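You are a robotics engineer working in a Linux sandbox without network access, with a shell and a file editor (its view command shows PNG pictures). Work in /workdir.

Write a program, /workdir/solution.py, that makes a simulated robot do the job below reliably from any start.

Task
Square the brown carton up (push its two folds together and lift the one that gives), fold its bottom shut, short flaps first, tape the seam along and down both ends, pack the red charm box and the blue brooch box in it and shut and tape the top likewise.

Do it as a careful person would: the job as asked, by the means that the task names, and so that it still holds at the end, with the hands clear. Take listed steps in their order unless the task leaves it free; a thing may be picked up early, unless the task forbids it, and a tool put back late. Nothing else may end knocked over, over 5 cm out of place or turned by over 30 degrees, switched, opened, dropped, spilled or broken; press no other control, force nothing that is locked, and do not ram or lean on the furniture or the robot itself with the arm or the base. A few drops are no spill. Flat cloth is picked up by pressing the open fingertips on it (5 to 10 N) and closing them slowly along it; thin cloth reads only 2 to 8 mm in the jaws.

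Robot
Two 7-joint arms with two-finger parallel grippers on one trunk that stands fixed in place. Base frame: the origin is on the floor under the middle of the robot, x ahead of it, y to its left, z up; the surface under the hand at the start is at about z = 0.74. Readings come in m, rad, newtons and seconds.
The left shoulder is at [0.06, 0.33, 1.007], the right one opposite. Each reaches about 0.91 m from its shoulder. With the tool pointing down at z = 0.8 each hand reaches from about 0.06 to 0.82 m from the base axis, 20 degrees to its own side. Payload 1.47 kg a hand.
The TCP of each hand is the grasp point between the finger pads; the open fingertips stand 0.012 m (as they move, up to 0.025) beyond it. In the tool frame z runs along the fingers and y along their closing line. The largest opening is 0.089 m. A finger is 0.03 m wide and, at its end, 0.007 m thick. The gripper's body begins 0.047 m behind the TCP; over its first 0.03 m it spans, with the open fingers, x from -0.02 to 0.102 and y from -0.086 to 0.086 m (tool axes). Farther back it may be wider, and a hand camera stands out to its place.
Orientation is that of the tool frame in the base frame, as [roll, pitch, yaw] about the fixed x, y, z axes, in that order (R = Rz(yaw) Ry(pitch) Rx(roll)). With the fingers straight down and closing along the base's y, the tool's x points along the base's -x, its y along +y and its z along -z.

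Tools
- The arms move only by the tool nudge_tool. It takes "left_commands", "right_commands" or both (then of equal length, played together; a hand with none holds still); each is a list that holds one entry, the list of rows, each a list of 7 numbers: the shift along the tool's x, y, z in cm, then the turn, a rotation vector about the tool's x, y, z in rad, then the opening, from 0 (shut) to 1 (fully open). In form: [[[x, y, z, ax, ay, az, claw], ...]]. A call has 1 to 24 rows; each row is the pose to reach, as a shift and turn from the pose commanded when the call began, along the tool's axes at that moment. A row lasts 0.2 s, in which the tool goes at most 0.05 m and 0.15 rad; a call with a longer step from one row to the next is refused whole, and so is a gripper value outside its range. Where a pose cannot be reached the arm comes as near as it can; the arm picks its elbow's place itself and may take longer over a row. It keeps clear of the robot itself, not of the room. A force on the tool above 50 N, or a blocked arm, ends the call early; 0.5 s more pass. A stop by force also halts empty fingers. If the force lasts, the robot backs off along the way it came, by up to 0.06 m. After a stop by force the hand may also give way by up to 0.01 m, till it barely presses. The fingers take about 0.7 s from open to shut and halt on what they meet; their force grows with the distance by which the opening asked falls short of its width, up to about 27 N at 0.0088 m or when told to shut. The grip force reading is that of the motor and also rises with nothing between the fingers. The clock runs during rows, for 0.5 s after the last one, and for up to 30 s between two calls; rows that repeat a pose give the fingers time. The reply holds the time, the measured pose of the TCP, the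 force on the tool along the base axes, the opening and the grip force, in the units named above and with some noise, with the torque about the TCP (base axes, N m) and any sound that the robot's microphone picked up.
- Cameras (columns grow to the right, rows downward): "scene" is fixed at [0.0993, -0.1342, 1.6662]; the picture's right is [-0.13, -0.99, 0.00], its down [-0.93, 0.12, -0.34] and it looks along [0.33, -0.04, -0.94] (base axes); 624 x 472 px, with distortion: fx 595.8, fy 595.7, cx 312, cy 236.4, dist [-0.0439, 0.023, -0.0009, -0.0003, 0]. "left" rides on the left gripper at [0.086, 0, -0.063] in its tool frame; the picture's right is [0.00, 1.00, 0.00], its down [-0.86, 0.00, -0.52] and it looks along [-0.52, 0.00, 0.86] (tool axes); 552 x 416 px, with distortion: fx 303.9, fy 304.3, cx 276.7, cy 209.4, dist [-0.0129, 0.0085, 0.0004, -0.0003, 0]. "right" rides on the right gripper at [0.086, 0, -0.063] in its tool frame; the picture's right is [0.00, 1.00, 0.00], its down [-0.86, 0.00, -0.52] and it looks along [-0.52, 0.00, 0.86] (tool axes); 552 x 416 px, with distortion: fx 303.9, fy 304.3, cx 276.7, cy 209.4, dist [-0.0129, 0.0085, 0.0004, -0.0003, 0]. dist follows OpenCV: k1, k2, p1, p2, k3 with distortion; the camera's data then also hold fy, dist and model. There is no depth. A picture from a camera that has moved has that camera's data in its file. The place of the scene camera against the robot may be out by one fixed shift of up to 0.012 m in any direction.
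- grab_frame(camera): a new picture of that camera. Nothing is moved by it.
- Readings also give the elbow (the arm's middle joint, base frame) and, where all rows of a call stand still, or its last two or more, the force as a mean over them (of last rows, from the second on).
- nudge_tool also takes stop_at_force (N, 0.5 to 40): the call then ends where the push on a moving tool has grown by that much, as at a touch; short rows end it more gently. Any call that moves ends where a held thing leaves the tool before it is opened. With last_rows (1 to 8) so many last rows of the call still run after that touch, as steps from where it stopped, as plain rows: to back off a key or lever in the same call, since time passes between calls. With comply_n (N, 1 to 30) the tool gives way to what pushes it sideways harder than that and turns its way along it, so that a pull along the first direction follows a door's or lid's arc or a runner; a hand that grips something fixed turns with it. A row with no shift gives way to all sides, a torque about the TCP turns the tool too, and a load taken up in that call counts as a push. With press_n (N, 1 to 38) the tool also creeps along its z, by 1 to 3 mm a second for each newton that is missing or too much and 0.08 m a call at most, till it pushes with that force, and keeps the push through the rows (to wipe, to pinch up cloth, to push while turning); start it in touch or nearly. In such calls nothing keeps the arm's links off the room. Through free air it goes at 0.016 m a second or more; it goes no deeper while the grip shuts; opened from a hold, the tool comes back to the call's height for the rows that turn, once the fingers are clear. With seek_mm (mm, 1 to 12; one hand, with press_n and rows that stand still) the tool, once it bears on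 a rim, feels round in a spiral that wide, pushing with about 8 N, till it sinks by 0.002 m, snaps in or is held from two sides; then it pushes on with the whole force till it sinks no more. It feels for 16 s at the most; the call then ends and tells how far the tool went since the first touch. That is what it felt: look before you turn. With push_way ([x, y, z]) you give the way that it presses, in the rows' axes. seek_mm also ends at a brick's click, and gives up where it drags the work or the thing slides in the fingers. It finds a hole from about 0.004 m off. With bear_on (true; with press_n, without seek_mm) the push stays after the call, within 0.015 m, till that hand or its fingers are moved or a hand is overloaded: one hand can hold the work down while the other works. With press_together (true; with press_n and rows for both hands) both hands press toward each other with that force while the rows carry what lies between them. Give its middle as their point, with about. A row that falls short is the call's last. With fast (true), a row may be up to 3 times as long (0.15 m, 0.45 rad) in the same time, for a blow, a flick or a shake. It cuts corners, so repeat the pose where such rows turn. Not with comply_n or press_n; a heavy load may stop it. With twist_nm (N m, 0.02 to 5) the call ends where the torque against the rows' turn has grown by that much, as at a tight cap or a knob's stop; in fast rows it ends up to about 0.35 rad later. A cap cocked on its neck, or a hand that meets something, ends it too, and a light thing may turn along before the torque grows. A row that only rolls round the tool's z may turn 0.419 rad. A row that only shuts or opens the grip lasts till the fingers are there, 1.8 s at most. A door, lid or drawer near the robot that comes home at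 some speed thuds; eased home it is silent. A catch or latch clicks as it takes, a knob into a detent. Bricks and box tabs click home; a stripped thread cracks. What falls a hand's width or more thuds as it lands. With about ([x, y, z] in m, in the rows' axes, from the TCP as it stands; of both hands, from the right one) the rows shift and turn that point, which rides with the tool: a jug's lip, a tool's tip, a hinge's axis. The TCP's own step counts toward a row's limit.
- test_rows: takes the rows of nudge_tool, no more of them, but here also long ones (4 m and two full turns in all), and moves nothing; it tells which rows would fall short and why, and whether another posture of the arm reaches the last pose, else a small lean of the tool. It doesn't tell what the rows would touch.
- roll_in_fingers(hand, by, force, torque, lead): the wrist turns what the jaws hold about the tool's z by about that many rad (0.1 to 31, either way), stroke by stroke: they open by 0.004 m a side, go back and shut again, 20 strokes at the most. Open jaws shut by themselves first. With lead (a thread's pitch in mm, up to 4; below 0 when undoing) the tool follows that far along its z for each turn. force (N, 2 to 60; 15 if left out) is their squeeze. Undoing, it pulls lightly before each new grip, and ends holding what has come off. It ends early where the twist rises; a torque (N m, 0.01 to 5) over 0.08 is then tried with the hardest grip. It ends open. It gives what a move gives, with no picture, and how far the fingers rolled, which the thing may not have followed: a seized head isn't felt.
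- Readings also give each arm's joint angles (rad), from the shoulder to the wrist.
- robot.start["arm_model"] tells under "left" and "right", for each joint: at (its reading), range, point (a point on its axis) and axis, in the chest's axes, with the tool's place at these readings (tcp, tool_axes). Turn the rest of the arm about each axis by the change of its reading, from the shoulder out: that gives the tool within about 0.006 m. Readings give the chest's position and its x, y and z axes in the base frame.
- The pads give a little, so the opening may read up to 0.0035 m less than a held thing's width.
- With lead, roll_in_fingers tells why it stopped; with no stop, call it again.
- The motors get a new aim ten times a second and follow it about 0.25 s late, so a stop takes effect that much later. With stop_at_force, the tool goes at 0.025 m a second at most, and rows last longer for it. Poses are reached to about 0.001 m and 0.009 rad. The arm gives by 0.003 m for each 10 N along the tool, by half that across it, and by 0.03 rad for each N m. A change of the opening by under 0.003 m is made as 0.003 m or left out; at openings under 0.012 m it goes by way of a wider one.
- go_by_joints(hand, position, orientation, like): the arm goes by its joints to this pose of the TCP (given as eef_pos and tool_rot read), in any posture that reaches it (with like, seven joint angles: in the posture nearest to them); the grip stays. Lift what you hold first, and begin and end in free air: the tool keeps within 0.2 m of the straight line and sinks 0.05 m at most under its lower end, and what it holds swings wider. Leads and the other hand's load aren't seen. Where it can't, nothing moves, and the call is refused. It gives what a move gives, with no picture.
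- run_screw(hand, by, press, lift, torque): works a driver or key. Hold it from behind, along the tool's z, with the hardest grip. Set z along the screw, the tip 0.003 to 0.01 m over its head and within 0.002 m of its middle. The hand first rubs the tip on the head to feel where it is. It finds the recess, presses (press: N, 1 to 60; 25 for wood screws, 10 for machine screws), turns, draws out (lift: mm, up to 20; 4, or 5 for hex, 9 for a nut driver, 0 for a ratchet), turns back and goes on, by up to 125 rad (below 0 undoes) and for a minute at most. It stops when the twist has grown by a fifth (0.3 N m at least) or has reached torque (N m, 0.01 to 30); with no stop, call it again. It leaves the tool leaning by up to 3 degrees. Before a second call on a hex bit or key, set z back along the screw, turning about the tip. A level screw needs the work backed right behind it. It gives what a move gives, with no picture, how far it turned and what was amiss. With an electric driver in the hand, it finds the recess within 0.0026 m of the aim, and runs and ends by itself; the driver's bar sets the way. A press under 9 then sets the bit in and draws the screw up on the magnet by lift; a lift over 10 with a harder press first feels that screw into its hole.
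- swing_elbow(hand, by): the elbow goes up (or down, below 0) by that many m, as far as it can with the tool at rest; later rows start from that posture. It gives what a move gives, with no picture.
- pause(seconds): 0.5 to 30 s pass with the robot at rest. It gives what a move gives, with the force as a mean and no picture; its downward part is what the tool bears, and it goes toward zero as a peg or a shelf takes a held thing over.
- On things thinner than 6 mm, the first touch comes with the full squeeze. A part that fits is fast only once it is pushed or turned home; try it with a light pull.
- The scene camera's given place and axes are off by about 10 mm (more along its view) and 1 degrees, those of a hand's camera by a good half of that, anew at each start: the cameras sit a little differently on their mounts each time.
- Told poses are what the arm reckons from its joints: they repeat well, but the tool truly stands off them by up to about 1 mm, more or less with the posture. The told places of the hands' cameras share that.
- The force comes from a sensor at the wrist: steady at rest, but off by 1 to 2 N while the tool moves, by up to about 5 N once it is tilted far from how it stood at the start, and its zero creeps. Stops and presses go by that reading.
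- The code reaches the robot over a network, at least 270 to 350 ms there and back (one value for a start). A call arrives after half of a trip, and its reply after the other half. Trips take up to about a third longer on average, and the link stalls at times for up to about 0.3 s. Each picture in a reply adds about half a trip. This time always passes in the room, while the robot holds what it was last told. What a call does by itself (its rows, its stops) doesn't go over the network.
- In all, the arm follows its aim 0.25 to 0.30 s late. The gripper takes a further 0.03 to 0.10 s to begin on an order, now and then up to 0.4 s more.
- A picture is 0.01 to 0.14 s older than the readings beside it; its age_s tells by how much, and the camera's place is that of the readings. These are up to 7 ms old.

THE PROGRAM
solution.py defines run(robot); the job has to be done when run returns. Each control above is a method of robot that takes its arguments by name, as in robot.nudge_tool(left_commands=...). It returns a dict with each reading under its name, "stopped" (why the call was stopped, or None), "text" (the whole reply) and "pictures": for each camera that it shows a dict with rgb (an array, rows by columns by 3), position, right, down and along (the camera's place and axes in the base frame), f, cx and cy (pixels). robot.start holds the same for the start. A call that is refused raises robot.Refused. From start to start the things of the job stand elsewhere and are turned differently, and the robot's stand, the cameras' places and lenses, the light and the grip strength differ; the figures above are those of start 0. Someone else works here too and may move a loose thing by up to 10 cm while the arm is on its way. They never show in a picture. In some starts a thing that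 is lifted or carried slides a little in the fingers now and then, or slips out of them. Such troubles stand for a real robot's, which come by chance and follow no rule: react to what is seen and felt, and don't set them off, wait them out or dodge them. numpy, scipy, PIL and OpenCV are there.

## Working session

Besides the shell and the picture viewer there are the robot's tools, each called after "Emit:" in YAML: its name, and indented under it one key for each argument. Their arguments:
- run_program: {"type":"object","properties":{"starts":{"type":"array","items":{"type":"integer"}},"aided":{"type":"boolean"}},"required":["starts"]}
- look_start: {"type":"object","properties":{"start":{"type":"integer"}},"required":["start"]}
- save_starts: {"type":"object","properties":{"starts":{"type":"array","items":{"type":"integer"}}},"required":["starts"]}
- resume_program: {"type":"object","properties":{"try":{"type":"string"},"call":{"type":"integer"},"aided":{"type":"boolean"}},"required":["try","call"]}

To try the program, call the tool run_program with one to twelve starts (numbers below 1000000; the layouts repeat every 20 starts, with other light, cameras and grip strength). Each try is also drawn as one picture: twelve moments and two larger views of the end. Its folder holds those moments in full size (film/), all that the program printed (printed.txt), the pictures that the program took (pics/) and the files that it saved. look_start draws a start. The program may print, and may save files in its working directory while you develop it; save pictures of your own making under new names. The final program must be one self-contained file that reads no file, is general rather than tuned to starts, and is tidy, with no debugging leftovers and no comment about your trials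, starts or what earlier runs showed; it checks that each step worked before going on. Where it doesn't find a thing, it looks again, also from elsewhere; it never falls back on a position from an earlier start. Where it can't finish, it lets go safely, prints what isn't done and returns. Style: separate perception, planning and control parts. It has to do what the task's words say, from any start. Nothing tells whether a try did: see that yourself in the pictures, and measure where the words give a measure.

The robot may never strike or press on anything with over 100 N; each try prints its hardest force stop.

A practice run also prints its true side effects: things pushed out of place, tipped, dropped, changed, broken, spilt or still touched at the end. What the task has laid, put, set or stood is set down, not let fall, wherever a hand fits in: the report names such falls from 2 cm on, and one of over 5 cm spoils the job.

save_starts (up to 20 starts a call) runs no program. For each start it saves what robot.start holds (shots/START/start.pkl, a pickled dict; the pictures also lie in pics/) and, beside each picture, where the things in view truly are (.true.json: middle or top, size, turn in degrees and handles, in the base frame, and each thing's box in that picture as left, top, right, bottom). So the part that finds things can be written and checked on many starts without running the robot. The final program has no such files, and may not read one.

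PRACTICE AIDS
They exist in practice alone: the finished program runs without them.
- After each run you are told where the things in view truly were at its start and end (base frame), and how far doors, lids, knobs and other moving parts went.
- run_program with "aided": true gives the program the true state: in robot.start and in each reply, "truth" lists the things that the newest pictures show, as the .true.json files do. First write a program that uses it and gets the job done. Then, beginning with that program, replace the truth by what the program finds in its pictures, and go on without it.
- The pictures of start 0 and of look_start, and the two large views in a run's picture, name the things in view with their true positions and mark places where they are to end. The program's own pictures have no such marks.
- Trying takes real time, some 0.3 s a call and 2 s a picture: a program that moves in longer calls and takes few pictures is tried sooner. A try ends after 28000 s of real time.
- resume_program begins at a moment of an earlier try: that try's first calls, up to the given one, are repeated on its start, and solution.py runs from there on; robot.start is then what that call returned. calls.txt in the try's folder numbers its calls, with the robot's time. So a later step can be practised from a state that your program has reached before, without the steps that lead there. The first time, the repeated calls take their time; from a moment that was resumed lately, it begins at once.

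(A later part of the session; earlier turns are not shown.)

```bash
cd /workdir; ls; wc -l src/*.py dev/*.py
```

```text
dev
pics
runs
shots
solution.py
src
start0
view
   146 src/10_geometry.py
   129 src/20_robot_model.py
   235 src/25_things.py
   159 src/30_views.py
   197 src/35_finding.py
   147 src/50_motion_planning.py
   110 src/70_hands.py
     1 dev/am.py
    32 dev/bk.py
    37 dev/cam.py
    13 dev/e1.py
     6 dev/e10.py
    22 dev/e11.py
     3 dev/e12.py
    14 dev/e13.py
    20 dev/e14.py
    15 dev/e15.py
    11 dev/e16.py
    26 dev/e17.py
    17 dev/e18.py
    17 dev/e19.py
    20 dev/e2.py
    11 dev/e20.py
    21 dev/e21.py
    23 dev/e22.py
    15 dev/e23.py
    20 dev/e24.py
    16 dev/e25.py
    26 dev/e3.py
    24 dev/e4.py
    23 dev/e5.py
    21 dev/e6.py
    42 dev/e7.py
    28 dev/e8.py
    26 dev/e9.py
    29 dev/kin.py
    23 dev/ld.py
   255 dev/lib0.py
    43 dev/pk.py
    17 dev/sheet.py
    33 dev/survey_job.py
  2073 total
```

```bash
cd /workdir; cat src/10_geometry.py src/20_robot_model.py
```

```text
"""Square up a flat carton, close and tape its bottom, pack two boxes in it, close and tape its top.

Parts: geometry and models, perception, planning, control, and the job that ties them together.
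Lengths are in metres, forces in newtons, joint angles in radians and all other angles in degrees.
"""
import itertools
from dataclasses import dataclass, field, replace
from typing import NamedTuple

import cv2
import numpy as np
from scipy.optimize import least_squares
from scipy.spatial import cKDTree
from scipy.spatial.transform import Rotation

# ======================================================================================
# Geometry
# ======================================================================================

UP = np.array([0.0, 0.0, 1.0])
SIDES = ("left", "right")


class Setback(Exception):
    """A step could not be planned or did not work."""


def vec(*values):
    return np.array(values, float)


def norm(v):
    return np.linalg.norm(v, axis=-1)


def unit(v):
    v = np.asarray(v, float)
    return v / np.maximum(norm(v), 1e-12)[..., None]


def cos(degrees):
    return np.cos(np.radians(degrees))


def sin(degrees):
    return np.sin(np.radians(degrees))


def wrap(degrees, period=360.0):
    return (degrees + period / 2) % period - period / 2


def heading(yaw):
    return vec(cos(yaw), sin(yaw), 0.0)


def bearing(v):
    return float(np.degrees(np.arctan2(v[1], v[0])))


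def at_height(point, z):
    return vec(point[0], point[1], z)


def turn(axis, degrees):
    x, y, z = unit(axis)
    k = np.array([[0, -z, y], [z, 0, -x], [-y, x, 0]])
    return np.eye(3) + sin(degrees) * k + (1 - cos(degrees)) * k @ k


def from_rotvec(w):
    return turn(w, np.degrees(norm(w)))


def to_rotvec(R):
    """Rotation vectors of rotation matrices that turn by less than half a turn."""
    s = 0.5 * np.stack([R[..., 2, 1] - R[..., 1, 2], R[..., 0, 2] - R[..., 2, 0],
                        R[..., 1, 0] - R[..., 0, 1]], -1)
    return unit(s) * np.arctan2(norm(s), (np.trace(R, axis1=-2, axis2=-1) - 1) / 2)[..., None]


def frame(z, x):
    """Right-handed axes with the given z and an x as near as can be to the given one."""
    z = unit(z)
    x = unit(x - z * (x @ z))
    return np.column_stack([x, np.cross(z, x), z])


def leaning(toward, degrees):
    """The downward direction, swung by an angle toward a level direction."""
    return -UP * cos(degrees) + toward * sin(degrees)


def other(side):
    return SIDES[1 - SIDES.index(side)]


class Pose(NamedTuple):
    """Place and axes of a tool or thing; grip is a tool's opening from 0 to 1."""
    p: np.ndarray
    R: np.ndarray
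    grip: float = 0.0

    def shifted(self, by):
        return Pose(self.p + by, self.R, self.grip)

    def gripping(self, grip):
        return Pose(self.p, self.R, grip)

    def toward(self, goal, t):
        R = self.R @ from_rotvec(to_rotvec(self.R.T @ goal.R) * t)
        return Pose(self.p + (goal.p - self.p) * t, R, self.grip + (goal.grip - self.grip) * t)

    def carry(self, local):
        """A pose given in this frame, in the base frame."""
        return Pose(self.p + self.R @ local.p, self.R @ local.R, local.grip)

    def inverse(self):
        return Pose(-self.R.T @ self.p, self.R.T)

    def points(self, local):
        return self.p + local @ self.R.T


CUBE = np.array(list(itertools.product((-1.0, 1.0), repeat=3)))


class Block(NamedTuple):
    """An oriented box."""
    centre: np.ndarray
    axes: np.ndarray
    half: np.ndarray

    @classmethod
    def between(cls, low, high, pose=Pose(np.zeros(3), np.eye(3))):
        low, high = np.asarray(low, float), np.asarray(high, float)
        return cls(pose.points((low + high) / 2), pose.R, (high - low) / 2)

    def corners(self):
        return self.centre + (CUBE * self.half) @ self.axes.T

    def distance(self, points):
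        d = np.abs((points - self.centre) @ self.axes) - self.half
        return norm(np.maximum(d, 0)) + np.minimum(d.max(-1), 0)


# ======================================================================================
# Model of the robot
# ======================================================================================

JAW_SPAN = 0.0888
FINGER_HALF_WIDTH = 0.015
FINGER_THICKNESS = 0.007
CAMERA_MOUNT = Pose(vec(0.086, 0.0, -0.063), frame(vec(-0.516, 0.0, 0.8566), vec(0.0, 1.0, 0.0)))


def finger_reach(grip):
    """How far the fingertips stand beyond the TCP."""
    return np.sqrt(0.055 ** 2 - (0.0445 * grip - 0.009) ** 2) - 0.030


def tip_at(point, R, grip=0.0):
    """The tool pose that has the middle between the fingertips at a point."""
    return Pose(point - R[:, 2] * finger_reach(grip), R, grip)


def touching(point, normal, R, grip=0.0):
    """The tool pose whose fingertips just touch a surface, given its outward normal."""
    half = vec(FINGER_HALF_WIDTH, FINGER_THICKNESS + grip * JAW_SPAN / 2)
    slope = normal @ R[:, :2]
    offset = R[:, :2] @ (half * np.clip(slope / 0.1, -1, 1))
    return tip_at(point + offset + normal * (half @ np.abs(slope) - offset @ normal), R, grip)


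def hand_spheres(grip):
    """Rows of x, y, z and radius in the tool frame; the last six are the fingers."""
    jaw, tip = grip * JAW_SPAN / 2, finger_reach(grip) - 0.007
    knuckle = np.interp(grip, (0.0, 0.62, 1.0), (0.038, 0.062, 0.073))
    rows = [(0, 0, -0.195, 0.044), (0, 0, -0.152, 0.048), (-0.042, 0, -0.107, 0.030),
            (0.090, 0, -0.083, 0.026), (0.055, 0, -0.110, 0.016)]
    for s in (-1, 1):
        rows += [(0, s * 0.020, -0.115, 0.037), (0, s * 0.025, -0.073, 0.033), (0, s * knuckle, -0.057, 0.016)]
    for s in (-1, 1):
        rows += [(0, s * (jaw + 0.006), tip - 0.030, 0.016),
                 (0.009, s * (jaw + 0.002), tip, 0.007), (-0.009, s * (jaw + 0.002), tip, 0.007)]
    return np.array(rows)


class Arm:
    """Kinematics and a hull of spheres for one arm; all methods work on batches of postures."""

    REST = vec(0.0, 0.0, 0.0, 2.0, 0.0, 1.0, 0.0)
    SPREAD = vec(0.8, 0.55, 0.7, 0.65, 1.1, 0.8, 0.0)
    # Spheres round the links: joint, shifts along two joints' axes (mirrored for the right arm), radius.
    LINKS = ((1, 1, 0.020, 0, 0.000, 0.065), (1, 1, 0.000, 0, 0.180, 0.070), (1, 1, -0.060, 2, 0.000, 0.060),
             (1, 1, -0.060, 2, -0.090, 0.055), (1, 1, -0.020, 2, -0.170, 0.058), (1, 1, 0.000, 2, -0.240, 0.055),
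             (3, 3, 0.040, 4, 0.000, 0.060), (3, 3, -0.040, 4, 0.000, 0.060), (4, 4, 0.290, 5, 0.000, 0.062),
             (4, 4, 0.230, 5, 0.000, 0.055), (4, 4, 0.170, 5, 0.015, 0.055), (4, 4, 0.110, 5, 0.070, 0.040),
             (4, 4, 0.050, 5, 0.080, 0.040), (4, 4, 0.000, 5, 0.045, 0.050), (4, 4, 0.000, 5, -0.020, 0.050),
             (6, 6, 0.090, 5, 0.000, 0.055))
    TRUNK, WRIST = 5, 13

    def __init__(self, model, chest):
        self.zero = np.array(model["at"], float)
        self.limits = np.array(model["range"], float)
        self.pivots = chest.points(np.array(model["point"], float))
        self.axes = unit(np.array(model["axis"], float) @ chest.R.T)
        tool_axes = Rotation.from_matrix(np.array(model["tool_axes"]).T).as_matrix()
        self.tool = chest.carry(Pose(np.array(model["tcp"], float), tool_axes))
        self.skews = np.array([np.cross(np.eye(3), a) for a in self.axes])
        self.shoulder = self.pivots[1]
        self.mirror = np.sign(self.shoulder[1])
        self.link_mix = np.zeros((len(self.LINKS), 14))
        for mix, (joint, first, along_first, second, along_second, _) in zip(self.link_mix, self.LINKS):
            mix[[joint, 7 + first, 7 + second]] = 1, along_first * self.mirror, along_second * self.mirror
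        self.link_radii = np.array([link[-1] for link in self.LINKS])
        self.roll_sign = np.sign(self.axes[6] @ self.tool.R[:, 2])
        samples = self.within_limits(self.REST + self.SPREAD * np.random.default_rng(0).normal(size=(40000, 7)))
        p, R, _, _ = self.forward(samples)
        self.samples, self.sample_axes, self.index = samples, R, cKDTree(self.signature(p, R))

    @staticmethod
    def signature(p, R):
        return np.concatenate([p - 0.2 * R[..., 2], 0.2 * R[..., 2]], -1)

    def within_limits(self, q):
        return np.clip(q, self.limits[:, 0] + 0.04, self.limits[:, 1] - 0.04)

    def leeway(self, q):
        """Distance from the nearest joint limit."""
        return np.minimum(q - self.limits[:, 0], self.limits[:, 1] - q).min(-1)

    def forward(self, q):
        """TCP, tool axes, joint points and joint axes."""
        R, t, points, axes = np.eye(3), np.zeros(q.shape[:-1] + (3,)), [], []
        s, c = np.sin(q - self.zero)[..., None, None], 1 - np.cos(q - self.zero)[..., None, None]
        for i, k in enumerate(self.skews):
            points.append(R @ self.pivots[i] + t)
            R = R @ (np.eye(3) + s[..., i, :, :] * k + c[..., i, :, :] * (k @ k))
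            axes.append(R @ self.axes[i])
            t = points[-1] - R @ self.pivots[i]
        return R @ self.tool.p + t, R @ self.tool.R, np.stack(points, -2), np.stack(axes, -2)

    def pose(self, q, grip=0.0):
        return Pose(*self.forward(q)[:2], grip)

    def seeds(self, p, R, count):
        """For each tool pose, some postures that nearly reach it."""
        nearest = self.index.query(self.signature(p, R), count)[1].reshape(len(p), count)
        q, wanted = self.samples[nearest], R[:, None, :, 0]
        x, y = self.sample_axes[nearest][..., 0], self.sample_axes[nearest][..., 1]
        q[..., 6] = self.roll_sign * np.arctan2((wanted * y).sum(-1), (wanted * x).sum(-1))
        return self.within_limits(q)

    def solve(self, p, R, q, steps, relax=0.0):
        """Least-motion inverse kinematics from q; returns the postures and what they miss by."""
        for step in range(steps + 1):
            tcp, axes, points, spins = self.forward(q)
            error = np.concatenate([p - tcp, 0.3 * to_rotvec(R @ axes.swapaxes(-1, -2))], -1)
            if step == steps:
                return q, norm(error)
            Jt = np.concatenate([np.cross(spins, tcp[..., None, :] - points), 0.3 * spins], -1)
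            J = Jt.swapaxes(-1, -2)
            drift = ((self.REST - q) * relax * (step < steps - 3))[..., None]
            change = (drift + Jt @ np.linalg.solve(J @ Jt + 1e-4 * np.eye(6), error[..., None] - J @ drift))[..., 0]
            q = self.within_limits(q + change / np.maximum(1, np.abs(change).max(-1, keepdims=True) / 0.5))

    def hull(self, q, hand):
        """Centres and radii of the spheres round the links and, given in the tool frame, the hand."""
        tcp, R, points, axes = self.forward(q)
        links = self.link_mix @ np.concatenate([points, axes], -2)
        tool = tcp[..., None, :] + hand[..., :3] @ R.swapaxes(-1, -2)
        return np.concatenate([links, tool], -2), np.r_[self.link_radii, hand.reshape(-1, *hand.shape[-2:])[0, :, 3]]
```

```bash
cd /workdir; cat src/25_things.py src/30_views.py
```

```text
# ======================================================================================
# Models of the things
# ======================================================================================

TABLE = 0.74
BOARD = 0.0035
HALF_LENGTH, HALF_WIDTH = 0.105, 0.075
LONG_HINGE, SHORT_HINGE, FLAP = 0.0504, 0.0464, 0.0766
BOTTOM, TOP = -1, 1
FLAT_SKEW = 2.0
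ROLLER, ROLL_CENTRE, ROLL_RADIUS, GUN_HALF_WIDTH = 0.012, vec(-0.105, 0.058, 0.0), 0.055, 0.029
HANDLE_LOW, HANDLE_HIGH = vec(-0.295, 0.022, -0.016), vec(-0.175, 0.044, 0.016)
BOX_SIZES = {"red": vec(0.120, 0.052, 0.030), "blue": vec(0.085, 0.055, 0.034)}
LEAFLET_SIZE = vec(0.195, 0.42, 0.265)


class Solid(NamedTuple):
    """A convex body of one colour."""
    vertices: np.ndarray
    colour: str


class Mark(NamedTuple):
    """Level points about a thing's middle that show a colour or, with a negative weight, do not."""
    colour: str
    z: float
    points: np.ndarray
    weight: float


def rectangle(half_x, half_y, count=6):
    t = np.linspace(-1, 1, count, endpoint=False)
    side = np.c_[t, np.ones(count)]
    return np.r_[side, -side, side[:, ::-1] * (1, -1), side[:, ::-1] * (-1, 1)] * (half_x, half_y)


def circle(centre, radius, count=24):
    angles = np.arange(count) * 360 / count
    return centre + radius * np.c_[cos(angles), sin(angles), np.zeros(count)]


@dataclass(frozen=True)
class Thing:
    """Something that lies on the table."""
    pose: Pose

    @property
    def yaw(self):
        return bearing(self.pose.R[:, 0])

    def moved(self, dx, dy, by):
        return replace(self, pose=Pose(self.pose.p + vec(dx, dy, 0), turn(UP, by) @ self.pose.R))

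    def placed(self, spot, yaw):
        return self.moved(*(spot[:2] - self.pose.p[:2]), yaw - self.yaw)

    def varied(self, x):
        """The thing with the changes that a fit may make; doubts() gives their likely sizes."""
        return self.moved(*x[:3])

    def doubts(self):
        return vec(0.02, 0.02, 8.0)


@dataclass(frozen=True)
class Box(Thing):
    """x runs along its length."""
    colour: str = "red"

    @classmethod
    def lying(cls, colour):
        return cls(Pose(vec(0, 0, TABLE + BOX_SIZES[colour][2] / 2), np.eye(3)), colour)

    @property
    def name(self):
        return self.colour + " box"

    @property
    def half(self):
        return BOX_SIZES[self.colour] / 2

    def blocks(self):
        return [Block(self.pose.p, self.pose.R, self.half)]

    def solids(self):
        return [Solid(self.blocks()[0].corners(), self.colour)]

    def marks(self):
        z = self.pose.p[2] + self.half[2]
        return [Mark(self.colour, z, rectangle(*self.half[:2] - 0.006), 1.0),
                Mark(self.colour, z, rectangle(*self.half[:2] + 0.012), -0.5)]


@dataclass(frozen=True)
class Gun(Thing):
    """The origin is the middle of the roller; x points to the nose, y to the roll, z along the roller."""
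    name = "tape gun"
    SPHERES = np.array([(-0.008, 0.006, 0, 0.030), (-0.045, 0.022, 0, 0.034)]
                       + [(*centre, 0.036) for centre in circle(ROLL_CENTRE, 0.027, 6)]
                       + [(x, 0.033, 0, 0.021) for x in (-0.185, -0.22, -0.255, -0.285)])

    @classmethod
    def lying(cls):
        return cls(Pose(vec(0, 0, TABLE + GUN_HALF_WIDTH), np.eye(3)))

    @property
    def middle(self):
        return self.pose.points(vec(-0.1415, 0.0505, 0))

    def blocks(self):
        z = GUN_HALF_WIDTH
        roll = [Block(self.pose.points(ROLL_CENTRE), self.pose.R @ turn(UP, a), vec(0.053, 0.022, z))
                for a in (0, 45, 90, 135)]
        return roll + [Block.between((-0.295, 0.021, -z), (-0.16, 0.046, 0.017), self.pose),
                       Block.between((-0.07, -0.012, -z), (0.012, 0.04, z), self.pose)]

    def solids(self):
        def disc(radius, low, high):
            return self.pose.points(np.concatenate([circle(ROLL_CENTRE + UP * z, radius) for z in (low, high)]))
        return [Solid(disc(ROLL_RADIUS, -0.024, 0.024), "orange"), Solid(disc(0.037, 0.024, 0.025), "red"),
                Solid(Block.between(HANDLE_LOW, HANDLE_HIGH, self.pose).corners(), "red")]

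    def marks(self):
        z = self.pose.p[2]
        handle = np.c_[np.linspace(-0.285, -0.185, 12), np.full(12, 0.033)]
        return [Mark("orange", z + 0.024, circle(ROLL_CENTRE, 0.046)[:, :2], 0.4),
                Mark("red", z + 0.024, circle(ROLL_CENTRE, 0.028)[:, :2], 0.2), Mark("red", z + 0.012, handle, 0.4)]


@dataclass(frozen=True)
class Carton(Thing):
    """x runs along the seam and z toward the top flaps; the origin is the middle of the tube.

    skew is the angle between its walls. flaps holds, for the bottom and for the top, how far the
    short flaps at -x and +x and the long flaps at -y and +y are folded in.
    """
    skew: float = 90.0
    flaps: dict = field(default_factory=lambda: {BOTTOM: np.zeros(4), TOP: np.zeros(4)})
    name = "carton"

    @classmethod
    def flat(cls):
        return cls(Pose(np.zeros(3), frame(vec(0, 1, 0), vec(1, 0, 0))), FLAT_SKEW).settled()

    @property
    def upper_end(self):
        """Which end is up, or 0 while it lies on a wall."""
        return int(np.round(self.pose.R[2, 2]))

    @property
    def yaw(self):
        axes = self.pose.R
        return bearing(axes[:, 0] if abs(axes[2, 0]) < 0.7 else axes[:, 1])

    @property
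    def lid_height(self):
        return self.pose.p[2] + LONG_HINGE + BOARD

    def panels(self):
        """Corners of the four walls and the eight flaps."""
        along, across = vec(1, 0, 0), vec(cos(self.skew), -sin(self.skew), 0)
        panels = []
        for index, (middle, edge, hinge) in enumerate(((-along * HALF_LENGTH, across * HALF_WIDTH, SHORT_HINGE),
                                                       (along * HALF_LENGTH, -across * HALF_WIDTH, SHORT_HINGE),
                                                       (across * HALF_WIDTH, along * HALF_LENGTH, LONG_HINGE),
                                                       (-across * HALF_WIDTH, -along * HALF_LENGTH, LONG_HINGE))):
            out = unit(np.cross(edge, UP))
            panels.append(middle + out * BOARD / 2 + CUBE @ np.array([edge, out * BOARD / 2, UP * hinge]))
            for end, angles in self.flaps.items():
                tipward = end * UP * cos(angles[index]) - out * sin(angles[index])
                face = end * UP * sin(angles[index]) + out * cos(angles[index])
                halves = np.array([edge - unit(edge) * 0.002, face * BOARD / 2, tipward * FLAP / 2])
                panels.append(middle + end * UP * hinge + halves[1] + halves[2] + CUBE @ halves)
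        return self.pose.points(np.array(panels))

    def settled(self):
        """The same, standing on the table."""
        return replace(self, pose=self.pose.shifted(UP * (TABLE - self.panels()[..., 2].min())))

    def folded(self, short=None, long=None):
        """The same with the upper end's short or long flaps at an angle."""
        angles = self.flaps[self.upper_end].copy()
        for which, angle in ((slice(0, 2), short), (slice(2, 4), long)):
            if angle is not None:
                angles[which] = angle
        return replace(self, flaps={**self.flaps, self.upper_end: angles})

    def tipped(self, axis, by):
        return replace(self, pose=Pose(self.pose.p, turn(axis, by) @ self.pose.R), skew=90.0).settled()

    def level_box(self):
        """Its bounds about its middle, in level axes that turn with its yaw."""
        level = Pose(at_height(self.pose.p, 0), turn(UP, self.yaw))
        corners = level.inverse().points(self.panels().reshape(-1, 3))
        return corners.min(0), corners.max(0), level

    def blocks(self):
        return [Block.between(*self.level_box())]

    def solids(self):
        return [Solid(corners, "tan") for corners in self.panels()]

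    def marks(self):
        low, high, _ = self.level_box()
        middle, half = (low + high)[:2] / 2, (high - low)[:2] / 2
        top = high[2]
        if self.upper_end:
            top = self.lid_height if self.flaps[self.upper_end][2] > 30 else top - 0.005
        return [Mark("tan", top, middle + rectangle(*half - 0.008)[np.abs(rectangle(1, 1)[:, 1]) > 0.6], 0.6),
                Mark("tan", TABLE + 0.007, middle + rectangle(*half - 0.008), 0.4),
                Mark("tan", top, middle + rectangle(*half + 0.012), -0.6)]

    def varied(self, x):
        carton = replace(self.moved(*x[:3]), skew=self.skew + x[3])
        if self.upper_end:
            return replace(carton, flaps={**self.flaps, self.upper_end: self.flaps[self.upper_end] + x[4:]})
        return carton.settled()

    def doubts(self):
        skew = 0.01 if self.skew < 5 or max(self.flaps[BOTTOM]) > 30 else 4.0
        return np.r_[super().doubts(), skew, np.full(4 * abs(self.upper_end), 1.0)]


class Table(NamedTuple):
    """x runs from the near edge away from the robot, y from the right edge to the left."""
    pose: Pose
    depth: float
    width: float

    def inset(self, points):
        """How far inside the top's outline points are."""
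        x, y, _ = np.moveaxis(self.pose.inverse().points(points), -1, 0)
        return np.minimum.reduce([x, self.depth - x, y, self.width - y])


# ======================================================================================
# Perception: pictures and cameras
# ======================================================================================

# Hue, its leeway, and the strengths of tint at which likeness rises and falls, all against the table's grey.
COLOURS = {"grey": (0, 360, (-1, -0.5, 0.07, 0.13)), "tan": (57, 11, (0.24, 0.33, 0.60, 0.75)),
           "orange": (63, 11, (0.55, 0.70, 3, 4)), "red": (3, 16, (0.35, 0.55, 3, 4)),
           "blue": (-120, 22, (0.14, 0.24, 3, 4))}


class View:
    """A picture with the camera that took it and the robot's hull at that moment."""

    def __init__(self, camera, picture, spheres):
        self.camera = camera
        self.rgb = np.asarray(picture["rgb"], np.uint8)
        self.focal = vec(picture["f"], picture.get("fy", picture["f"]))
        self.middle = vec(picture["cx"], picture["cy"])
        self.dist = np.array(picture.get("dist", np.zeros(5)), float)
        axes = np.column_stack([picture["right"], picture["down"], picture["along"]])
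        self.told = Pose(vec(*picture["position"]), Rotation.from_matrix(axes).as_matrix())
        self.pose = self.told
        self.clear = self.clear_of(spheres)
        self.soft = cv2.GaussianBlur(self.rgb.astype(np.float32), (0, 0), 0.7) + 6
        self.shade = np.log(self.soft)
        self.tint = -np.diff(self.shade, axis=2)
        self.grey = np.zeros(2, np.float32)
        self.maps = {}

    def correct(self, mount, grey):
        """Apply what is known of the camera: its true place on its mount and its tint of the table."""
        self.pose, self.grey, self.maps = self.told.carry(mount), np.float32(grey), {}
        return self

    def likeness(self, colour):
        """From 0 to 1, how well each pixel has that colour."""
        if colour not in self.maps:
            hue, spread, strengths = COLOURS[colour]
            x, y = np.moveaxis(self.tint - self.grey, 2, 0)
            off = np.abs(wrap(np.degrees(np.arctan2(y, x)) - hue))
            like = np.interp(np.hypot(x, y), strengths, (0, 1, 1, 0)) * np.clip(2 - off / spread, 0, 1)
            self.maps[colour] = like.astype(np.float32)
        return self.maps[colour]

    def rays(self, pixels):
        """Directions in the camera's own axes."""
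        K = np.array([[self.focal[0], 0, self.middle[0]], [0, self.focal[1], self.middle[1]], [0, 0, 1]])
        flat = cv2.undistortPoints(np.asarray(pixels, float).reshape(-1, 1, 2), K, self.dist)[:, 0]
        return unit(np.c_[flat, np.ones(len(flat))])

    def project(self, points):
        local = (points - self.pose.p) @ self.pose.R
        xy = local[..., :2] / np.maximum(local[..., 2:], 1e-3)
        k1, k2, p1, p2, _ = self.dist
        x, y = np.clip(xy[..., 0], -2, 2), np.clip(xy[..., 1], -2, 2)
        r = x * x + y * y
        radial = 1 + k1 * r + k2 * r * r
        bent = np.stack([x * radial + 2 * p1 * x * y + p2 * (r + 2 * x * x),
                         y * radial + 2 * p2 * x * y + p1 * (r + 2 * y * y)], -1)
        return bent * self.focal + self.middle

    def clear_of(self, spheres):
        """1 where the robot cannot be in the picture, else 0."""
        height, width = self.rgb.shape[:2]
        grid = np.stack(np.meshgrid(np.arange(1.5, width, 4), np.arange(1.5, height, 4)), -1)
        centres = (spheres[:, :3] - self.told.p) @ self.told.R
        radii, reach = spheres[:, 3] * 1.1 + 0.008, norm(centres)
        seen = (reach > radii + 0.012) & (centres[:, 2] > 0)
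        hidden = self.rays(grid) @ unit(centres[seen]).T > np.sqrt(1 - (radii[seen] / reach[seen]) ** 2)
        clear = 1 - hidden.any(1).reshape(grid.shape[:2]).astype(np.float32)
        return cv2.resize(clear, (width, height), interpolation=cv2.INTER_NEAREST)

    @staticmethod
    def sample(image, pixels):
        """Values of a map between its pixels; 0 outside of it."""
        flat = pixels.reshape(-1, 2).astype(np.float32)
        padded = np.resize(flat, (len(flat) // 1024 + 1, 1024, 2))
        values = cv2.remap(image, padded, None, cv2.INTER_LINEAR, borderMode=cv2.BORDER_CONSTANT)
        return values.reshape(-1, *image.shape[2:])[:len(flat)].reshape(pixels.shape[:-1] + image.shape[2:])


def matched_rays(views):
    """Pairs of rays that meet in a feature: both views' numbers and the directions in their own axes."""
    sift, found, pairs = cv2.SIFT_create(1500, contrastThreshold=0.02, enable_precise_upscale=True), [], []
    for view in views:
        keys, marks = sift.detectAndCompute(cv2.cvtColor(view.rgb, cv2.COLOR_RGB2GRAY), view.clear.astype(np.uint8))
        enough = len(keys) > 10
        found.append(enough and (view.rays([k.pt for k in keys]), np.sqrt(marks / marks.sum(1, keepdims=True))))
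    for i, j in itertools.combinations([k for k, f in enumerate(found) if f], 2):
        (rays_i, marks_i), (rays_j, marks_j) = found[i], found[j]
        base = views[j].told.p - views[i].told.p
        if norm(base) < 0.05:
            continue
        planes = unit(np.cross(base, rays_i @ views[i].told.R.T))
        unlike = np.sqrt(np.maximum(2 - 2 * marks_i @ marks_j.T, 0))
        unlike[np.abs(planes @ views[j].told.R @ rays_j.T) > 0.09] = 2
        order = np.argpartition(unlike, 1, axis=1)[:, :2]
        best, second = np.take_along_axis(unlike, order, 1).T
        mutual = unlike.argmin(0)[order[:, 0]] == np.arange(len(order))
        pairs += [(i, j, rays_i[k], rays_j[order[k, 0]])
                  for k in np.flatnonzero(mutual & (best < 0.75 * second) & (best < 0.5))]
    return [np.array(column) for column in zip(*pairs)]


def calibrate(views):
    """Each camera's true place on its mount, such that the features of all views line up."""
    cameras = sorted({view.camera for view in views})
    doubt = np.array([vec(0.008, 0.008, 0.008, 0.014, 0.014, 0.014) * (1.0 if name == "scene" else 0.55)
                      for name in cameras])
    pairs = matched_rays(views)

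    def corrections(x):
        return {name: Pose(row[:3], from_rotvec(row[3:])) for name, row in zip(cameras, x.reshape(-1, 6) * doubt)}

    def misses(x):
        fixes = corrections(x)
        poses = [view.told.carry(fixes[view.camera]) for view in views]
        p, R = np.array([pose.p for pose in poses]), np.array([pose.R for pose in poses])
        i, j, a, b = pairs
        a, b, base = np.einsum("nij,nj->ni", R[i], a), np.einsum("nij,nj->ni", R[j], b), p[j] - p[i]
        return (np.cross(a, b) * base).sum(1) / np.hypot(norm(np.cross(base, a)), norm(np.cross(base, b)))

    x = np.zeros(doubt.size)
    if not pairs or len(pairs[0]) < 150:
        return corrections(x)
    for scale in (0.03, 0.015, 0.007, 0.004, 0.002, 0.002):
        weight = 1 / (1 + (misses(x) / scale) ** 2) / (3 * scale)
        x = least_squares(lambda y: np.r_[misses(y) * weight, y], x, max_nfev=4).x
    return corrections(x)


def table_tint(views):
    """The commonest near-neutral tint in front of the robot, in the views of one camera."""
    spots = level_grid(np.arange(0.25, 0.7, 0.01), np.arange(-0.5, 0.3, 0.01), TABLE)
    tints = []
    for view in views:
        pixels = view.project(spots)
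        tints.append(view.sample(view.tint, pixels)[view.sample(view.clear, pixels) > 0.99])
    tints, grey = np.concatenate(tints), np.zeros(2)
    for reach in (0.2, 0.12, 0.08, 0.06, 0.05):
        near = tints[norm(tints - grey) < reach]
        grey = np.median(near, 0) if len(near) > 50 else grey
    return grey


def level_grid(xs, ys, z):
    return np.stack(np.broadcast_arrays(xs[:, None], ys[None, :], z), -1)


def colour_at(views, colour, points):
    """The likeness of a colour at points, over the views that show them, and how many do."""
    total, count = 0, 0
    for view in views:
        pixels = view.project(points)
        seen = view.sample(view.clear, pixels)
        total, count = total + seen * view.sample(view.likeness(colour), pixels), count + seen
    return total / np.maximum(count, 1), count
```

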